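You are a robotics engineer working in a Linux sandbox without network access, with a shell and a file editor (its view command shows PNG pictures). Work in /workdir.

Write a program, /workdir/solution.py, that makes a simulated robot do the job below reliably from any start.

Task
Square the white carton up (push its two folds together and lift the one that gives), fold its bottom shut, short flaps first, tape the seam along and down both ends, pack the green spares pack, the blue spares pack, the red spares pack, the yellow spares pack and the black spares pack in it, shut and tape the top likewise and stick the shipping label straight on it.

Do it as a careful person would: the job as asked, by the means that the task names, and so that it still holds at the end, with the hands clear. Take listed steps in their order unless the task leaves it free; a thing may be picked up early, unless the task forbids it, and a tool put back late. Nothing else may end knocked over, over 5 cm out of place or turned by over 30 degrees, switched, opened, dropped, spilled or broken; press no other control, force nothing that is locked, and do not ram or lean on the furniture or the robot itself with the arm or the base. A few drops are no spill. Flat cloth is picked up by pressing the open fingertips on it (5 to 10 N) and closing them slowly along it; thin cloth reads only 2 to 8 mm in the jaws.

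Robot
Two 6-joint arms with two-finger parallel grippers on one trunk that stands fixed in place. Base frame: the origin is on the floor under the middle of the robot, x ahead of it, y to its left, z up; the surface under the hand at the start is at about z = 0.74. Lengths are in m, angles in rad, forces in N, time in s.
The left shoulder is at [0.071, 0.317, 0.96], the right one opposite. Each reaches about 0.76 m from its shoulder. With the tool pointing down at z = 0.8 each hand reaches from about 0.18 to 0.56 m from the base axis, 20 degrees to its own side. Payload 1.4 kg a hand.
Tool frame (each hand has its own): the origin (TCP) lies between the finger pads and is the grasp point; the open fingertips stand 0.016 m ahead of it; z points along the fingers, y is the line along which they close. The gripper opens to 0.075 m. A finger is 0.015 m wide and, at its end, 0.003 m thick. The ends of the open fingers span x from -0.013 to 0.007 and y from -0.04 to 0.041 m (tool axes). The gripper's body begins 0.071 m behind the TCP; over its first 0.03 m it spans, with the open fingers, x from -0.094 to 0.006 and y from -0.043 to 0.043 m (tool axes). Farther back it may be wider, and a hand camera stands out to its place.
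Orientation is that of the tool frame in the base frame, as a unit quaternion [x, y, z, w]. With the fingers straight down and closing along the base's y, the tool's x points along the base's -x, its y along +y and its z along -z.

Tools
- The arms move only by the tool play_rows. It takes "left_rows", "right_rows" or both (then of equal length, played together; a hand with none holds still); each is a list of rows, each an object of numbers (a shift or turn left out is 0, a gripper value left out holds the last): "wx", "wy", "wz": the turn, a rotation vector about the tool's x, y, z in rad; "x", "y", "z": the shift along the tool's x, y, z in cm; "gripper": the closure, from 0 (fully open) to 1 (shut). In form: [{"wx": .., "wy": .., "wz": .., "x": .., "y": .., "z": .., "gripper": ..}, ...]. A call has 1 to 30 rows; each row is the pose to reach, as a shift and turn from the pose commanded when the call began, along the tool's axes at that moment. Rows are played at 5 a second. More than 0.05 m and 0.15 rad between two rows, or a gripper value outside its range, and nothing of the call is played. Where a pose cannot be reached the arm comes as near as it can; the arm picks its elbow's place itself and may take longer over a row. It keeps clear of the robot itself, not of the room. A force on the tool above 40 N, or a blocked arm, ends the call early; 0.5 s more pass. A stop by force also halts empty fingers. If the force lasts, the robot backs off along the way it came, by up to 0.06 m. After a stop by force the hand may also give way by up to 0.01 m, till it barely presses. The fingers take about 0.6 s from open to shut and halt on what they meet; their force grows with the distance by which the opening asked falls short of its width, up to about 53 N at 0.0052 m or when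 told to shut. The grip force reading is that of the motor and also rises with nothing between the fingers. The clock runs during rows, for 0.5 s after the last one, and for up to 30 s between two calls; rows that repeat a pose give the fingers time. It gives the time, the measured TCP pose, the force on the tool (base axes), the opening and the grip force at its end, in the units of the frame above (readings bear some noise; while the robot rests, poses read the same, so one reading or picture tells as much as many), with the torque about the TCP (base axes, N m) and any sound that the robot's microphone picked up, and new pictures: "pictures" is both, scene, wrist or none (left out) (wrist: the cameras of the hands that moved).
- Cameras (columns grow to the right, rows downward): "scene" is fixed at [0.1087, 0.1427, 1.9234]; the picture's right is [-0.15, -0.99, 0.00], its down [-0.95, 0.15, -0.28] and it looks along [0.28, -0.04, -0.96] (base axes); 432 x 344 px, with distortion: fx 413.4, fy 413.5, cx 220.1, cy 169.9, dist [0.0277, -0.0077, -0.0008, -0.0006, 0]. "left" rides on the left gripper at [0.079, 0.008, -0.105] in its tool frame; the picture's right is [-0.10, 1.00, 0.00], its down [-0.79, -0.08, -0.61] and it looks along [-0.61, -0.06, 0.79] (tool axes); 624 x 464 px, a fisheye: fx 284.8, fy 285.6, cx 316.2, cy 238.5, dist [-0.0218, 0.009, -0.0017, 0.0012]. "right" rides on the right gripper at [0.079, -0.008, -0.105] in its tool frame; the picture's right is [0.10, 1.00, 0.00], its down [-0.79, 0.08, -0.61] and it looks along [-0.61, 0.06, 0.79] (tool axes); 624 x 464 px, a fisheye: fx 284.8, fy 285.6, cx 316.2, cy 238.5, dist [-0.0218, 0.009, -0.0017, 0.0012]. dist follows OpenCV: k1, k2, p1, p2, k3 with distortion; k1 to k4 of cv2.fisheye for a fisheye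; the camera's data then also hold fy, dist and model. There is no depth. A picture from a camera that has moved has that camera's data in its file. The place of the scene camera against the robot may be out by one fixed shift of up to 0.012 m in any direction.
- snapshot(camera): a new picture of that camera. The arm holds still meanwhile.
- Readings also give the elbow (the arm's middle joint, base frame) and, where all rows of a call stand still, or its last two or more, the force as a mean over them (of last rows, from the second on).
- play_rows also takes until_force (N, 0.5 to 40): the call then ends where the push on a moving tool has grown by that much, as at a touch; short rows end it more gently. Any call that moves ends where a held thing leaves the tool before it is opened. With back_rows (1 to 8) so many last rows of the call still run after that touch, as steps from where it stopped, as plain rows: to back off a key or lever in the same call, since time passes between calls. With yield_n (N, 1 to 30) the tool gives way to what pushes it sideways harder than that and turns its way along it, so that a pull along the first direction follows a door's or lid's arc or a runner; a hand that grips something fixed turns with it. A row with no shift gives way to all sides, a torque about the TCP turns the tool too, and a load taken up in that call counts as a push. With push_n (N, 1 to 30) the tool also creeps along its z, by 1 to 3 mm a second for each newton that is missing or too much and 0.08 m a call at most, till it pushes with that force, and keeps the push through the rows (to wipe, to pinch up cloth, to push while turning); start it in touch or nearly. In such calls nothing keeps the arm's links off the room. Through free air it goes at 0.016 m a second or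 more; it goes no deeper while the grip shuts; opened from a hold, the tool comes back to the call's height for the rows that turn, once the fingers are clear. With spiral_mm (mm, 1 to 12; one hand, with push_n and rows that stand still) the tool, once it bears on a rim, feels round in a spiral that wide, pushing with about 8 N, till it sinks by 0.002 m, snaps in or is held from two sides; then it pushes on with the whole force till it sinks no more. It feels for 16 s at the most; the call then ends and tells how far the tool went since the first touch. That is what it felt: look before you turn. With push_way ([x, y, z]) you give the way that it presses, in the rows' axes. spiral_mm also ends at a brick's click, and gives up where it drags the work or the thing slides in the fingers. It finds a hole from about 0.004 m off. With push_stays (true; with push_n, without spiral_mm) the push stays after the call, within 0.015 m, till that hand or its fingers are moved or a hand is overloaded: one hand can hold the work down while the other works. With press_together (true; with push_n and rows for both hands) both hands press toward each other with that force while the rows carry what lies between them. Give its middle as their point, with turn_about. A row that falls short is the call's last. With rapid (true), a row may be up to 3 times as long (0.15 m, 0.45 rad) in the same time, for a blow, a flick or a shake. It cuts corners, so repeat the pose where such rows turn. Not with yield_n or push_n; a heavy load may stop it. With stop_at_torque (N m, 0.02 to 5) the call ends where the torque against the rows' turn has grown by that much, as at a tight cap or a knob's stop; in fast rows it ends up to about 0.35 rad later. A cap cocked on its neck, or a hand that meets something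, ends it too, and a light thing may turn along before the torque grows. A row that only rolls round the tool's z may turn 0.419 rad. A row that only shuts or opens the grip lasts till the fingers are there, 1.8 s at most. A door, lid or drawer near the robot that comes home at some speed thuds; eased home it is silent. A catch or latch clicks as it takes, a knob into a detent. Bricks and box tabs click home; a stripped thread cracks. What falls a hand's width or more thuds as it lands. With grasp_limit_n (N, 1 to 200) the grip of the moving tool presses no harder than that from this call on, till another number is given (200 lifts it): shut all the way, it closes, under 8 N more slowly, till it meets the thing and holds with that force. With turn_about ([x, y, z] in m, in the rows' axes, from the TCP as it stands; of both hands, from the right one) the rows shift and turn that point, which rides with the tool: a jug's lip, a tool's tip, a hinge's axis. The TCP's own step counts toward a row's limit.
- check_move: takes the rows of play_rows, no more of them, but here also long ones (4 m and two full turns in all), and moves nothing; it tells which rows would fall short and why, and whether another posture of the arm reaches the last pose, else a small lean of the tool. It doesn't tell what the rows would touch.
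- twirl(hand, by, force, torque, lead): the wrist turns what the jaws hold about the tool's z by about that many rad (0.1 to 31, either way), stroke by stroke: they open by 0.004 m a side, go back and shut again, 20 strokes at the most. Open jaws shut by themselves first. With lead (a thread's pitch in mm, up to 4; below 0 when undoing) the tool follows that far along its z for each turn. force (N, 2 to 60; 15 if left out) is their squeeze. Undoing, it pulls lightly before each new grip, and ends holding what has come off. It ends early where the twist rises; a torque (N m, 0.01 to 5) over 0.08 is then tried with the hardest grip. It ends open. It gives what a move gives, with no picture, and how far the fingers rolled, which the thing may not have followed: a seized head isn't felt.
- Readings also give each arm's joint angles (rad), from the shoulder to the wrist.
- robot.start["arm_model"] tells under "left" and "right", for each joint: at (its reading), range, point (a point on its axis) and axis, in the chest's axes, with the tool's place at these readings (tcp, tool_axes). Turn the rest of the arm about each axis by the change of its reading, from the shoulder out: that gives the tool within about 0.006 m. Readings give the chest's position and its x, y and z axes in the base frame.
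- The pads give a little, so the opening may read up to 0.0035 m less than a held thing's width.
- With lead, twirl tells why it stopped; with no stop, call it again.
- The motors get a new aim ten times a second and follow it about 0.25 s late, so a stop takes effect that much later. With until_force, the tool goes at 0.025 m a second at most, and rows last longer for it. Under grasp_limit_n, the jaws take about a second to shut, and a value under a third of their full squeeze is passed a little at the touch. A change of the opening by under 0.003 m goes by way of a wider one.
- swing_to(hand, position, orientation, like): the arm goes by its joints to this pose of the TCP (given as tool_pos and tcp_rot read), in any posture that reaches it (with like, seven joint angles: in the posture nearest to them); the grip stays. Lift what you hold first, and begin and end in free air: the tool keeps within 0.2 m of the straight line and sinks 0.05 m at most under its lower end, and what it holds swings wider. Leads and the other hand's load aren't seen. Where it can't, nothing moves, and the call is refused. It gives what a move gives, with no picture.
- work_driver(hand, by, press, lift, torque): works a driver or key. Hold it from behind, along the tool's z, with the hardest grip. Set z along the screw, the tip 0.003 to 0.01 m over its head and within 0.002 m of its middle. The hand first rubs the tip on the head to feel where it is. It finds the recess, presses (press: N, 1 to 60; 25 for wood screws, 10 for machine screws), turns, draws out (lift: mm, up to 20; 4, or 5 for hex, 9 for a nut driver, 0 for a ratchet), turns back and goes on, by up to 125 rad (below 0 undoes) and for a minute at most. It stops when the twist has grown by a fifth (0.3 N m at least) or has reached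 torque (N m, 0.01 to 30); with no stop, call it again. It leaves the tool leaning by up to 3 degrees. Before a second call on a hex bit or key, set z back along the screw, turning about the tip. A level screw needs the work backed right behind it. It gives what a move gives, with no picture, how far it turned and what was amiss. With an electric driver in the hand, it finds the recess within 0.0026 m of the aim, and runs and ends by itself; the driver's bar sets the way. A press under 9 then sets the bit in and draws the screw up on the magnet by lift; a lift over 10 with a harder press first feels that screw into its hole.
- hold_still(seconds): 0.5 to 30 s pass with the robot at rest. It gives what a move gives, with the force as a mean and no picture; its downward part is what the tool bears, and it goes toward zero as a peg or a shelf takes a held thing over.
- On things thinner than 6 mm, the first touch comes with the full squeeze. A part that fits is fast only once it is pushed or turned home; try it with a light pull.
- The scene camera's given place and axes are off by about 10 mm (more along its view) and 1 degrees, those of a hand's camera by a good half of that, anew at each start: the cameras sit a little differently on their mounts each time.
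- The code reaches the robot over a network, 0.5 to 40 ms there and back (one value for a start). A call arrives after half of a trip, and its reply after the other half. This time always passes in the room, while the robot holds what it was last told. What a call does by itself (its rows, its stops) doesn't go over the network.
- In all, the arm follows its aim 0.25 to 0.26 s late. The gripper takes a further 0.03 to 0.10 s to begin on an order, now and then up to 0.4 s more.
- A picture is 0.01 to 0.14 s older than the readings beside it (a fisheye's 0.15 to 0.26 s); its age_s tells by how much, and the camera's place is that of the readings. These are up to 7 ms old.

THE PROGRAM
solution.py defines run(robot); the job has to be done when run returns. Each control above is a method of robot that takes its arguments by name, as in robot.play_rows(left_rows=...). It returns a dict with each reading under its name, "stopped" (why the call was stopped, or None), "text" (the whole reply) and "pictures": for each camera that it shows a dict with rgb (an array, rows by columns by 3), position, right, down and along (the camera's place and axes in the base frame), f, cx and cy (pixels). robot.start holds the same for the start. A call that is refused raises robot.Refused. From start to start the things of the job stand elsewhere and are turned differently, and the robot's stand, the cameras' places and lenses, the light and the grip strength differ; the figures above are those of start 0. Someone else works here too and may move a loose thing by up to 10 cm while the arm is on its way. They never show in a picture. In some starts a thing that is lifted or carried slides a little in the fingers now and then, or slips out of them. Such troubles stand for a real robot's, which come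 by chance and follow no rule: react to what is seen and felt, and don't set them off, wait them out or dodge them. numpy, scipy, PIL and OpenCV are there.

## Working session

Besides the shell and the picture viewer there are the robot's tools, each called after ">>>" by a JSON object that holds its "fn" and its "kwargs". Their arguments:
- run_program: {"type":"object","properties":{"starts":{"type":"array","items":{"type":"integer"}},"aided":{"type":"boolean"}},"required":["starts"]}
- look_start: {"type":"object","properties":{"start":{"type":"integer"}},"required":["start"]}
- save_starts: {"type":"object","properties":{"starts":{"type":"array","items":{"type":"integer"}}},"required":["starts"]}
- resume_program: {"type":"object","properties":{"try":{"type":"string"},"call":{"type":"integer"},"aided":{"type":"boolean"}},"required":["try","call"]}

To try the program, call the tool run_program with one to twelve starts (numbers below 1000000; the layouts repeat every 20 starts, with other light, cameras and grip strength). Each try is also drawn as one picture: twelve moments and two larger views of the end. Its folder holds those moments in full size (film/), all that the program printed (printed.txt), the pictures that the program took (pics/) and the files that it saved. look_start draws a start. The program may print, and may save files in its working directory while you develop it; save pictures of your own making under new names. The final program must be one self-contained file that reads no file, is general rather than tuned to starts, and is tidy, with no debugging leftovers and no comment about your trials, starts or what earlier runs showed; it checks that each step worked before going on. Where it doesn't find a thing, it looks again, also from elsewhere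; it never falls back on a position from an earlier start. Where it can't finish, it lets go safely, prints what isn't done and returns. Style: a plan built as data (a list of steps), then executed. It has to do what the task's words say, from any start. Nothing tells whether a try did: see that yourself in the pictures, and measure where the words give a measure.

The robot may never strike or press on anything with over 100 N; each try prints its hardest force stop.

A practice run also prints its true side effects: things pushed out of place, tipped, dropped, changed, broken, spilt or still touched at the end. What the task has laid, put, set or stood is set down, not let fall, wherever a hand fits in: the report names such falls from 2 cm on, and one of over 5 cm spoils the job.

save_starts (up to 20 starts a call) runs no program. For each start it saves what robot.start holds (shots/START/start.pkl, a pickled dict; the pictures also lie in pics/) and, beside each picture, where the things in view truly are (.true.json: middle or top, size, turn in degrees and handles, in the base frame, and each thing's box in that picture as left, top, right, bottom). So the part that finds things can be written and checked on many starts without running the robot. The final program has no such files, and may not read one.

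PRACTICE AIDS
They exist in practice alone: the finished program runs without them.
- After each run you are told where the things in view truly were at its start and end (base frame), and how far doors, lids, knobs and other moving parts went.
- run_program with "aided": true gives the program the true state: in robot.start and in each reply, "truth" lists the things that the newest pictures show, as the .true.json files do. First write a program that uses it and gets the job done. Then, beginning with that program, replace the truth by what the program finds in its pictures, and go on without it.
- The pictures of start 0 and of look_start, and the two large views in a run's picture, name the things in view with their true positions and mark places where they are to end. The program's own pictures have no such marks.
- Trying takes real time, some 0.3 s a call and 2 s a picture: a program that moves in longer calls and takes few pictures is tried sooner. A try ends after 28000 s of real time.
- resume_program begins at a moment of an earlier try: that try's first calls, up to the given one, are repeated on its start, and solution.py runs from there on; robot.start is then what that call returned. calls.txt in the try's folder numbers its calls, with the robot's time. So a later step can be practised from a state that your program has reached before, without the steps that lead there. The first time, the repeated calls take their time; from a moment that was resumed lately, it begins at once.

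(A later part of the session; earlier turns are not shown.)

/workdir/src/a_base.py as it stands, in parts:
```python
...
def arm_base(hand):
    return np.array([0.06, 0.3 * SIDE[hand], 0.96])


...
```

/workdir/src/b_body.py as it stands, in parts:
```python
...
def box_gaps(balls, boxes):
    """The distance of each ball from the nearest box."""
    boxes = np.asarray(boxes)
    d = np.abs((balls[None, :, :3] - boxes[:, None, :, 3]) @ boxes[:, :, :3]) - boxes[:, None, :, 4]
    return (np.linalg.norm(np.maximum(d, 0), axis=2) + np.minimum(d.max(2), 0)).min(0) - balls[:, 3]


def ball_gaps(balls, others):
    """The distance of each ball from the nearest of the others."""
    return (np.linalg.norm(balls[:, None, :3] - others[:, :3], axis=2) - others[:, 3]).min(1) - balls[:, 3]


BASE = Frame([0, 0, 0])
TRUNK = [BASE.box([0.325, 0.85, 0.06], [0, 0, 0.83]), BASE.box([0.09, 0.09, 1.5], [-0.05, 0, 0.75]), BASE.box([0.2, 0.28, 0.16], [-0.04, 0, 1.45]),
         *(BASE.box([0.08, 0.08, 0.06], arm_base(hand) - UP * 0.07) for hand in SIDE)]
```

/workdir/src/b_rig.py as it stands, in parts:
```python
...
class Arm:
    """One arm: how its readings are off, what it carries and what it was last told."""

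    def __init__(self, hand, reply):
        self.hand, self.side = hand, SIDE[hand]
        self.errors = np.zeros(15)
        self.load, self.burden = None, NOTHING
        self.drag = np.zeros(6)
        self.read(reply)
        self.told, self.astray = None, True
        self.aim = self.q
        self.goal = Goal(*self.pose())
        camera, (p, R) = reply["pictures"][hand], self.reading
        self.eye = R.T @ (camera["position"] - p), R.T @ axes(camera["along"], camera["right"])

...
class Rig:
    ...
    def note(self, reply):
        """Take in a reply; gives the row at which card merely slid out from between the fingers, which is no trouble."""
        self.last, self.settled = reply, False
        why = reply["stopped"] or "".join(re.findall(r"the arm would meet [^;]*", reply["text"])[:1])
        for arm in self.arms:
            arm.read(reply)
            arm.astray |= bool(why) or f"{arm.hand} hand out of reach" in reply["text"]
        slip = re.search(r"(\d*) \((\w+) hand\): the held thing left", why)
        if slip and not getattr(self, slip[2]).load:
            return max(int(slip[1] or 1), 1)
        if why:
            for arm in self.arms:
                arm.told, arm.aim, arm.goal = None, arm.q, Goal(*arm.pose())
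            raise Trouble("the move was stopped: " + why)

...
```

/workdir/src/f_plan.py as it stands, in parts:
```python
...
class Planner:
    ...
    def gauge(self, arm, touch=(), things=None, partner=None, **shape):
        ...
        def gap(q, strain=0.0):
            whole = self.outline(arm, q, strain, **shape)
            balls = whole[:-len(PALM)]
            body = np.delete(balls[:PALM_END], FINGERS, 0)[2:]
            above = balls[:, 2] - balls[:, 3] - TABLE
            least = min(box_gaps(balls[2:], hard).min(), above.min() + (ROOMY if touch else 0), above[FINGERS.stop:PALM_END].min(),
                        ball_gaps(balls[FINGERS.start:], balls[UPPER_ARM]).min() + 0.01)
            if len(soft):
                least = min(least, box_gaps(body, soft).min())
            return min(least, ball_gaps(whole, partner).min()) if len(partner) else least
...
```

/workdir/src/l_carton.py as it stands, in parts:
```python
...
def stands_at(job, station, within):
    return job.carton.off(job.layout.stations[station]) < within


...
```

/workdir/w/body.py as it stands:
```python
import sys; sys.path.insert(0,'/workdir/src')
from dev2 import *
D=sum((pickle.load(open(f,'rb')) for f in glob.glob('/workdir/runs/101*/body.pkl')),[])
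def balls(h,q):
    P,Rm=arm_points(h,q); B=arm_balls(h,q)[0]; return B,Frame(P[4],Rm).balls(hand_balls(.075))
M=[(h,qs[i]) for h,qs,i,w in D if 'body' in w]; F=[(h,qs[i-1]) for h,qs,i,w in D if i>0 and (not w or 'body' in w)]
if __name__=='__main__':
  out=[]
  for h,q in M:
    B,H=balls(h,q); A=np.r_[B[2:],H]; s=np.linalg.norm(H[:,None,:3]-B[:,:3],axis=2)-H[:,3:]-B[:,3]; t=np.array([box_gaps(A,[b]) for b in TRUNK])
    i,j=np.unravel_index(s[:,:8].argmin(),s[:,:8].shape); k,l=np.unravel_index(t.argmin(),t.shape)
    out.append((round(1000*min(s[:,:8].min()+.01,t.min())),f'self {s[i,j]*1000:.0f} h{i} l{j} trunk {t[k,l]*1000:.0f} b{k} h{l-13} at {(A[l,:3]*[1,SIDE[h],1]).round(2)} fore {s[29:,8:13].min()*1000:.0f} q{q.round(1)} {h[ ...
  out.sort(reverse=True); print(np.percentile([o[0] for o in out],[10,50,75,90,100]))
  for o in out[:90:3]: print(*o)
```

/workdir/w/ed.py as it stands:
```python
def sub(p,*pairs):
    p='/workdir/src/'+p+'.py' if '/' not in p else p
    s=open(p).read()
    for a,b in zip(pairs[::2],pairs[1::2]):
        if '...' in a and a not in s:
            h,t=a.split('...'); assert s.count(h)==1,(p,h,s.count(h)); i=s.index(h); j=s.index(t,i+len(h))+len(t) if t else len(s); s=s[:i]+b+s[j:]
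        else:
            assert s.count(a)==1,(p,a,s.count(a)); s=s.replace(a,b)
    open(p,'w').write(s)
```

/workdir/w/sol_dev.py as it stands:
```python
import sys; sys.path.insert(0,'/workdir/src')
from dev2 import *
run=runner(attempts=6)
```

```bash
cd /workdir/w; cat > q.py <<'E'
from body import *
def prep(S):
    out=[];g0=[]
    for h,q in S:
        B,H=balls(h,q); A=np.r_[B[3:],H]*[1,SIDE[h],1,1]; out.append(A); g0.append(min(ball_gaps(H,B[:8]).min()+.01,box_gaps(np.r_[B[2:],H],TRUNK).min()))
    return np.array(out),np.array(g0)
(AM,gM),(AF,gF)=prep(M),prep(F)
rng=np.random.default_rng(0)
near=lambda A:(np.linalg.norm(A[...,:3]-[.1,.38,.87],axis=2).min(1)<.16)
AF,gF=AF[near(AF)],gF[near(AF)]; AM,gM=AM[near(AM)],gM[near(AM)]; print(len(AM),len(AF))
def gaps(A,x): return box_gaps(A.reshape(-1,4),[BASE.box(np.abs(x[:3]),x[3:])]).reshape(len(A),-1).min(1)
def cost(x): return np.sum(np.maximum(np.minimum(gM,gaps(AM,x))-.008,0))+.3*np.sum(np.maximum(.003-gaps(AF,x),0))
for rnd in range(2):
    res=[]
    for s in range(5):
        x=np.r_[.04,.04,.04,rng.uniform([.03,.3,.82],[.15,.45,.95])]; c=cost(x)
        for it in range(900):
            y=x+rng.normal(0,.012,6)*(rng.random(6)<.5); d=cost(y)
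            if d<c: x,c=y,d
        res.append((c,x))
    c,x=min(res,key=lambda r:r[0]); print([round(r[0],2) for r in res],cost(np.r_[0,0,0,9,9,9]),'lo',x[3:]-abs(x[:3])/2,'hi',x[3:]+abs(x[:3])/2)
    gM=np.minimum(gM,gaps(AM,x)); print(np.sort(gM)[::-1][:12])
E
timeout 550 python q.py
```

```text
204 1739
[np.float64(0.6), np.float64(0.45), np.float64(0.45), np.float64(0.47), np.float64(0.46)] 0.9191414225955734 lo [0.077 0.414 0.92 ] hi [0.124 0.415 0.921]
[0.037 0.031 0.029 0.025 0.023 0.022 0.019 0.019 0.019 0.019 0.019 0.018]
[np.float64(0.39), np.float64(0.37), np.float64(0.35), np.float64(0.33), np.float64(0.31)] 0.3918908000869511 lo [0.135 0.451 0.813] hi [0.135 0.512 0.813]
[0.029 0.023 0.022 0.019 0.019 0.019 0.019 0.018 0.018 0.017 0.017 0.017]
```

```bash
cd /workdir/w; cat > e.py <<'E'
from ed import *
sub('b_body','BASE.box([0.325, 0.85, 0.06]','BASE.box([0.325, 0.89, 0.06]',
'''         *(BASE.box([0.08, 0.08, 0.06], arm_base(hand) - UP * 0.07) for hand in SIDE)]''',
'''         *(BASE.box(size, [x, y * side, 0.89]) for side in (1, -1) for size, x, y in (([0.08, 0.08, 0.06], 0.06, 0.3), ([0.05, 0.01, 0.06], 0.1, 0.412)))]''')
sub('b_rig','''        self.told, self.astray = None, True
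''','''        self.told, self.astray, self.refused = None, True, []
''','''            arm.astray |= bool(why) or f"{arm.hand} hand out of reach" in reply["text"]
''','''            short = f"{arm.hand} hand out of reach" in reply["text"]
            arm.astray |= bool(why) or short
            arm.refused += [arm.q] * (short and "body" in why)
''','"""One arm: how its readings are off, what it carries and what it was last told."""','"""One arm: how its readings are off, what it carries, what it was last told and in what postures it came too near the body."""')
sub('f_plan','''balls[UPPER_ARM]).min() + 0.01)
''','''balls[UPPER_ARM]).min() + 0.01, *(0.25 * np.linalg.norm((q - bad) * LEVER) for bad in arm.refused))
''')
sub('dev2',"    return job\n","    [a.__dict__.setdefault('refused',[]) for a in job.arms]\n    return job\n")
E
python e.py; cat ../src/l_carton.py
```

```text
from k_table import *

CLAMP, SPRUNG, TAPED = 8, SPRING * 90, 0.85


def stands_at(job, station, within):
    return job.carton.off(job.layout.stations[station]) < within


def find_tube(job):
    """Find the carton at whatever slant its end walls have; gives that slant."""
    frame = job.carton.frame
    job.eyes.find_carton(others=[Carton(frame)] + [Carton(frame, "tube", slant) for slant in range(10, 106, 5)])
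    return job.carton.slant


def back_up(job, style, right_goal):
    """Set the left fingertips beside their fold, just over the table as they feel it; gives that height."""
    left, frame, slant = job.left, job.carton.frame, job.carton.slant
    job.eyes.confirm_carton(*job.arms)
    job.move({left: [backing(frame, slant, 0.008, 0.003, style, push=-UP * force) for force in (0, 4, 8)], job.right: right_goal}, speed=0.05, rest=1)
    level = left.where(left.goal.point)[2] - TABLE + 0.0025
    if level > 0.009:
        raise Trouble("the left fingertips have not got down beside the fold")
    job.move({left: backing(frame, slant, 0.008, level, style)})
    return level


def squeeze(job, pose, frame, level, styles, way):
    """Push the two folds toward each other, through a list of slants and forces."""
    pushes = [(slant, unit([0, 0.12, 0.004] - lifted_fold(slant)) * force) for slant, force in way]
    job.move({job.left: [backing(frame, slant, 0, level + 0.007 * ramp(slant, 40, 65), styles[0], push=-Y * push[1]) for slant, push in pushes],
              job.right: [pose(frame, slant, 0, 0, styles[1], push=push) for slant, push in pushes]}, speed=0.04)


def draw_out(job, end):
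    """Slide the flat carton to another place beneath the fingertips of both hands."""
    drag, ways = 2.5 * unit(end.frame.p - job.carton.frame.p), {}
    for arm, along in zip(job.arms, (0.09, -0.25)):
        spots = [carton.frame([0.035, along, 0.008]) for carton in (job.carton, end)]
        keys = lambda style: [dabbing(arm, spot, style, *key, grip=1) for spot in spots for key in ((0.04, 0), (0.003, 0), (0, 6))]
        over, down, start, away, up, stop = keys(*job.planner.choose(arm, "slide the flat carton", zip(DAB_STYLES), keys, touch=["carton"], width=0))
        ways[arm] = [over, down, start, start.but(push=start.push + drag), stop.but(push=stop.push + drag), stop, up, away]
    job.go({arm: way.pop(0) for arm, way in ways.items()})
    job.eyes.confirm_carton(*job.arms)
    job.move(ways, speed=0.05)
    job.things["carton"] = end


def pry_open(job):
    """Push the folds of the flat carton together till the right one gives, and lift it."""
    left, right = job.arms
    first = find_tube(job)
    if first >= 15:
        return
    if not stands_at(job, "pry", 0.04):
        draw_out(job, job.layout.stations["pry"].but())
        first = find_tube(job)
    frame = job.carton.frame
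    styles = [job.layout.style(knack, Carton(frame)) for knack in (BACK, PRY)]
    job.go({left: backing(frame, first, 0.008, 0.05, styles[0], grip=1), right: prying(frame, 2, 0.015, 0.05, styles[1], grip=1)})
    level = back_up(job, styles[0], prying(frame, 2, 0.015, 0, styles[1]))
    for way in ([(2, 2), (2, 6)], [(5, 14), (5, 27)], [(8, 27), (15, 18), (25, 12), (40, 8), (60, 6)]):
        squeeze(job, prying, frame, level, styles, way)
    gave = job.reached(0.022, right)
    if gave:
        squeeze(job, prying, frame, level, styles, [(75, 5)])
        job.rig.wait(CREASE_TIME / 2)
    squeeze(job, prying, frame, level, styles, [(55, 4), (40, 4), (25, 2), (10, 0)])
    job.move({left: backing(frame, 10, 0.015, 0.03, styles[0]), right: prying(frame, 10, 0.025, 0.01, styles[1])}, speed=0.05)
    if not gave:
        raise Trouble("the fold does not give")
    job.things["carton"] = Carton(frame, "tube", 25)


def square_up(job):
    """Open the carton and bend it past square, so that it springs back to square."""
    left, right = job.arms
    pry_open(job)
    first = find_tube(job) - 3
    if first < 10:
        raise Trouble("the carton has fallen flat again")
    frame = job.carton.frame
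    styles = [job.layout.style(knack, Carton(frame)) for knack in (BACK, LIFT_FOLD)]
    job.go({left: backing(frame, first, 0.008, 0.05, styles[0], grip=1), right: bending(frame, first, 0.03, 0.03, styles[1], grip=0.4)})
    level = back_up(job, styles[0], bending(frame, first, 0, 0, styles[1]))
    job.rig.grip(0.72, right)
    squeeze(job, bending, frame, level, styles, [(slant, 5) for slant in np.linspace(first, max(first, 65), 4)])
    frame = job.layout.stations["square"].frame
    job.things["carton"] = Carton(frame, "tube", 100)
    squeeze(job, bending, frame, level, [(0, 0)] * 2, [(80, 4), (95, 4)])
    job.move({right: bending(frame, 100, push=[0, 2, -8])}, speed=0.04)
    job.check_reached("the lifted fold is not between the right fingers", 0.009, right)
    job.move({left: backing(frame, 95, 0.04, 0.04)})
    job.rest(left)
    job.move({right: [bending(frame, slant, push=[0, 2, -8]) for slant in (115, job.overbend)]}, speed=0.06)
    job.rig.wait(CREASE_TIME + 1)
    way = [bending(frame, slant, 0.015, 0.02) for slant in np.linspace(job.overbend + 5, 65, 7)]
    job.move({right: way + [bending(frame, 65, 0.06, 0.04)]}, speed=0.04)
    lack = 90 - find_tube(job)
    job.overbend = min(job.overbend + lack, 142)
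    if not -12 < lack < 7:
        raise Trouble("the carton does not stay square")


def clamp(job, slope):
    middle = job.carton.middle
    job.go({arm: clamping(arm, middle, slope, 0.03, grip=0.2) for arm in job.arms})
    job.eyes.confirm_carton(*job.arms)
    job.move({arm: [clamping(arm, middle, slope, 0, force) for force in (0, CLAMP)] for arm in job.arms}, speed=0.04)


def unclamp(job, carton, slope):
    job.things["carton"] = carton
    job.move({arm: [clamping(arm, carton.middle, slope, 0, CLAMP), clamping(arm, carton.middle, slope, 0.03)] for arm in job.arms}, speed=0.04)


def locate(job, *others):
    """Find the carton as it should be or as one of the others; till its bottom is taped it may be out of square."""
    carton = job.carton
    if carton.stance == "on flaps" and len(carton.raised()) == 4:
        others += tuple(carton.but(slant=90 + skew, frame=carton.frame.then(R=rz(-rad(skew)))) for skew in (5, -5, 10, -10, 16, -16))
    return job.eyes.find_carton(others=others)


def tip_over(job, stance, station):
    """Lift the carton between both hands and give it a quarter turn forward."""
    start, end = job.carton, Carton(job.layout.stations[station].frame, stance)
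    if job.retrying:
        locate(job, end)
        start = job.carton
    if start.stance == stance:
        return
    corners = start.middle.local(start.frame(start.solids[0]))
    clamp(job, TURN_FROM)
    way = []
    for share in np.linspace(0, 1, 7):
        height = 0.012 - (corners @ ry(share * np.pi / 2)[2]).min()
        way.append((start.frame.toward(end.frame, share).then(UP * height), TURN_FROM + share * (TURN_TO - TURN_FROM)))
    job.move({arm: [clamping(arm, middle, slope, 0, CLAMP) for middle, slope in way] for arm in job.arms}, speed=0.1, spin=0.45)
    unclamp(job, end, TURN_TO)
    locate(job, start.but(frame=end.frame))
    if job.carton.stance != stance:
        raise Trouble("the carton has not turned over")


def slide(job, station):
    """Slide the carton to another place between both hands."""
    if job.retrying:
        locate(job)
    clamp(job, SLIDING)
    start, end = job.carton, job.carton.but(frame=job.layout.stations[station].frame)
    drag = 1.5 * unit(end.frame.p - start.frame.p)
    job.move({arm: [clamping(arm, carton.middle, SLIDING).but(push=drag - carton.frame.R[:, 1] * arm.side * 2 * CLAMP) for carton in (start, end)]
              for arm in job.arms}, speed=0.05, rest=2)
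    unclamp(job, end, SLIDING)
    locate(job)
    if not stands_at(job, station, 0.025):
        raise Trouble("the carton has not got to its place")


def shift(job, station):
    """Carry the open carton by its short flaps to another place, which also sets it square."""
    if job.retrying:
        locate(job)
    start = job.carton
    end = start.but(frame=job.layout.stations[station].frame, slant=90)
    job.go({arm: hoisting(arm, start, 0.055, grip=0.35) for arm in job.arms})
    job.eyes.confirm_carton(*job.arms)
    job.move({arm: hoisting(arm, start) for arm in job.arms}, speed=0.08)
    job.rig.grip(1, *job.arms)
    if min(arm.width for arm in job.arms) < 0.001:
        raise Trouble("a short flap is not between the fingers")
    job.things["carton"] = end
    job.move({arm: [hoisting(arm, carton, 0.01, push=UP) for carton in (start, end)] + [hoisting(arm, end)] for arm in job.arms}, speed=0.06)
    job.rig.grip(0.6, *job.arms)
    job.move({arm: hoisting(arm, end, 0.055) for arm in job.arms}, speed=0.1)
    locate(job)
    if abs(job.carton.slant - 90) > 6 or not stands_at(job, station, 0.02):
        raise Trouble("the carton does not stand square at its place")


def fetch_back(job, station):
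    """On a second try, look for the carton anew and bring it back if it has strayed."""
    if job.retrying:
        locate(job)
        if not stands_at(job, station, 0.02):
            (shift if len(job.carton.raised()) == 4 else slide)(job, station)


def fold_short_flaps(job, station, bend):
    """Bend both short flaps in past level, so that they spring back to about level."""
    fetch_back(job, station)
    top = job.carton.top
    job.go({arm: folding(arm, top, 0, 0.035, grip=1) for arm in job.arms})
    job.eyes.confirm_carton(*job.arms)
    job.move({arm: [folding(arm, top, 0, 0.015)] + [folding(arm, top, angle, 0, 2) for angle in (*range(15, 121, 15), bend)] for arm in job.arms}, speed=0.04)
    job.carton.flaps.update(left=SPRING * bend, right=SPRING * bend)
    gave = job.reached(0.02, *job.arms)
    job.rig.wait(CREASE_TIME if gave else 0.5)
    job.move({arm: [folding(arm, top, angle) for angle in range(115, 39, -15)] + [folding(arm, top, 35, 0.035)] for arm in job.arms}, speed=0.04)
    if not gave:
        raise Trouble("the short flaps do not give")
    locate(job)


def fold_long_flap(job, flap):
    """Bend a long flap in with the left hand and crease it with the right, which first holds the short flaps down."""
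    left, right = job.arms
    carton, top = job.carton, job.carton.top
    style, rests_at = job.layout.style(PINCH[flap]), carton.flaps[flap]
    pinch = lambda *where, **more: pinching(left, top, flap, style, *where, **more)
    if flap == "far":
        job.go({right: sinking(right, top, 0.11, -0.01, grip=0.67), left: pinch(rests_at, 0.07, grip=0.3)})
        job.eyes.confirm_carton(*job.arms)
        job.move({right: [sinking(right, top, 0.05, -0.01), sinking(right, top, 0.04), sinking(right, top, force=2)]}, speed=0.06)
    else:
        job.go({left: pinch(rests_at, 0.07, grip=0.3)})
    job.move({left: [pinch(rests_at), pinch(max(rests_at, PINCH_FROM))]}, speed=0.08)
    job.rig.grip(1, left)
    if left.width < 0.001:
        carton.flaps[flap] = 25 - min(rests_at, 25)
        raise Trouble(f"the {flap} flap is not in the left hand")
    job.move({left: [pinch(angle) for angle in np.linspace(rests_at, 52, 4)[1:]]}, speed=0.05)
    carton.flaps[flap] = 25
    if flap == "far":
        job.move({right: sinking(right, top, 0.085)}, speed=0.08)
        job.move({right: creasing(right, top, flap, 80, 0.05, grip=1), left: pinch(58, push=-2 * UP)}, by_joints=True, speed=0.1)
    elif right.goal.push.any():
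        job.move({right: creasing(right, top, "far", 90, 0.065)}, speed=0.08)
    else:
        job.go({right: creasing(right, top, "far", 90, 0.065, grip=1)})
    job.move({right: creasing(right, top, flap, 80, 0.045), left: pinch(81, push=-2 * UP)}, speed=0.08)
    job.move({right: [creasing(right, top, flap, 80, 0.005), creasing(right, top, flap, 80, 0, 6)]}, speed=0.06)
    job.move({left: pinch(80, 0, 0.003, grip=0.85)}, rest=2)
    job.move({left: pinch(80, 0.05, 0.003)}, speed=0.08)
    job.move({right: creasing(right, top, flap, 90, 0, 12)}, speed=0.05)
    job.check_down(f"the {flap} flap does not lie flat", 0.01, right)
    carton.flaps[flap] = SPRUNG


def hold_seam(job):
    """Press both creased long flaps shut with the left hand."""
    left, right = job.arms
    top = job.carton.top
    job.go({left: straddling(left, top, 0.065, grip=0)})
    job.move({left: [straddling(left, top, up, force) for up, force in ((0.035, 0), (0.02, 7), (0, 12))]}, speed=0.04)
    job.move({left: straddling(left, top, 0, 22), right: right.goal.but(UP * 0.04, push=np.zeros(3))}, speed=0.05)
    job.check_down("the long flaps do not stay shut", 0.005, left)
    job.carton.flaps = dict.fromkeys(FLAP_WAYS, 90)


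def fold_long_flaps(job, station):
    """Fold and crease the long flaps, and leave the left hand holding them shut."""
    fetch_back(job, station)
    for flap in PINCH:
        if job.carton.flaps[flap] < SPRUNG:
            fold_long_flap(job, flap)
    hold_seam(job)


def stand_by(job, style, gun_goals):
    """Take the left hand out of the tape gun's way."""
    swept = np.vstack([job.planner.posed(job.right, goal) for goal in gun_goals])
    waiting = lambda *spot: [dabbing(job.left, np.array(spot), style, grip=1)]
    spot = job.planner.choose(job.left, "wait", product((0.4, 0.33, 0.26), (0.35, 0.45, 0.55), (1.0, 0.94)), waiting, partner=swept)
    job.go({job.left: waiting(*spot)[0]})


def roll(job, way, **pace):
    """Run the gun along a way, while the left hand bears against its push."""
    goals, brace = taping(job.carton, way, job.tape_aside), job.left.goal
    job.move({job.right: goals, job.left: [brace.but(push=brace.push * UP - 0.6 * goal.push * [1, 1, 0]) for goal in goals]}, **pace)


def in_gun_reach(job):
    return min(map(job.right.margin, taping(job.carton, TAPE_START + TAPE_UP + TAPE_DOWN + TAPE_CUT))) > -0.04


def is_taped(job):
    """Look, if need be also from farther round its ends, whether the carton's seam is taped."""
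    eyes = job.eyes
    return eyes.taped(locate(job)) > TAPED or eyes.taped(eyes.look(job.arms, job.carton.top.p, 0.3, 45, 50, HALF_LENGTH)) > TAPED


def tape_seam(job, station):
    """Run the tape gun up the right end, along the seam and down the left end, while the left hand holds the carton."""
    left, right = job.arms
    if job.retrying:
        job.carton.flaps.update(far=SPRUNG, near=SPRUNG)
        if is_taped(job):
            job.carton.flaps.update(far=90, near=90)
            return
        fetch_back(job, station)
        if not in_gun_reach(job):
            slide(job, station)
        ready_gun(job)
        hold_seam(job)
    else:
        job.tape_aside = 0
    job.eyes.find_carton([right])
    carton, top = job.carton, job.carton.top
    if not in_gun_reach(job):
        raise Trouble("the carton has crept out of the tape gun's reach")
    job.take(right, "gun", TAPING_GRASPS[carton.stance])
    along, *style = job.layout.style(ANCHOR)
    over, *anchor = anchoring(left, carton, along, *style)
    job.go({right: taping(carton, TAPE_START)[0]}, speed=0.16, rest=2)
    roll(job, TAPE_STICK, speed=0.04, rest=3)
    roll(job, TAPE_UP, speed=0.03)
    if not job.reached(0.03, right):
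        roll(job, TAPE_UP[3:4], speed=0.08)
        raise Trouble("the tape gun does not roll along the seam")
    job.move({left: [straddling(left, top, 0.03), straddling(left, top, 0.04, out=0.14)]}, speed=0.08)
    stand_by(job, style, taping(carton, [(0.08, 0.014, lean, 0, 0) for lean in np.linspace(30, -70, 7)]))
    job.move({right: taping(carton, TAPE_ON, job.tape_aside)}, speed=0.05)
    job.go({left: over})
    job.move({left: anchor}, speed=0.04)
    roll(job, TAPE_DOWN + TAPE_EASE, speed=0.02)
    job.move({left: over}, speed=0.04)
    stand_by(job, style, taping(carton, TAPE_EASE + TAPE_CUT))
    job.move({right: taping(carton, TAPE_CUT)}, speed=0.05)
    job.put(right)
    if not is_taped(job):
        job.tape_aside = -job.tape_aside or 0.008
        raise Trouble("the tape does not cover the seam and both ends")
```

```bash
cd /workdir/w; (timeout 570 python dry2.py > dry2.out 2>&1; grep -c DONE dry2.out; grep -A1 FAIL dry2.out; grep -o '^[0-9]*: *\[[^p]*' dry2.out); cp sol_dev.py ../solution.py
```

```text
20
2: [2 16s sim 12]
15: [2 22s sim 11]
16: [3 19s sim 201]
```

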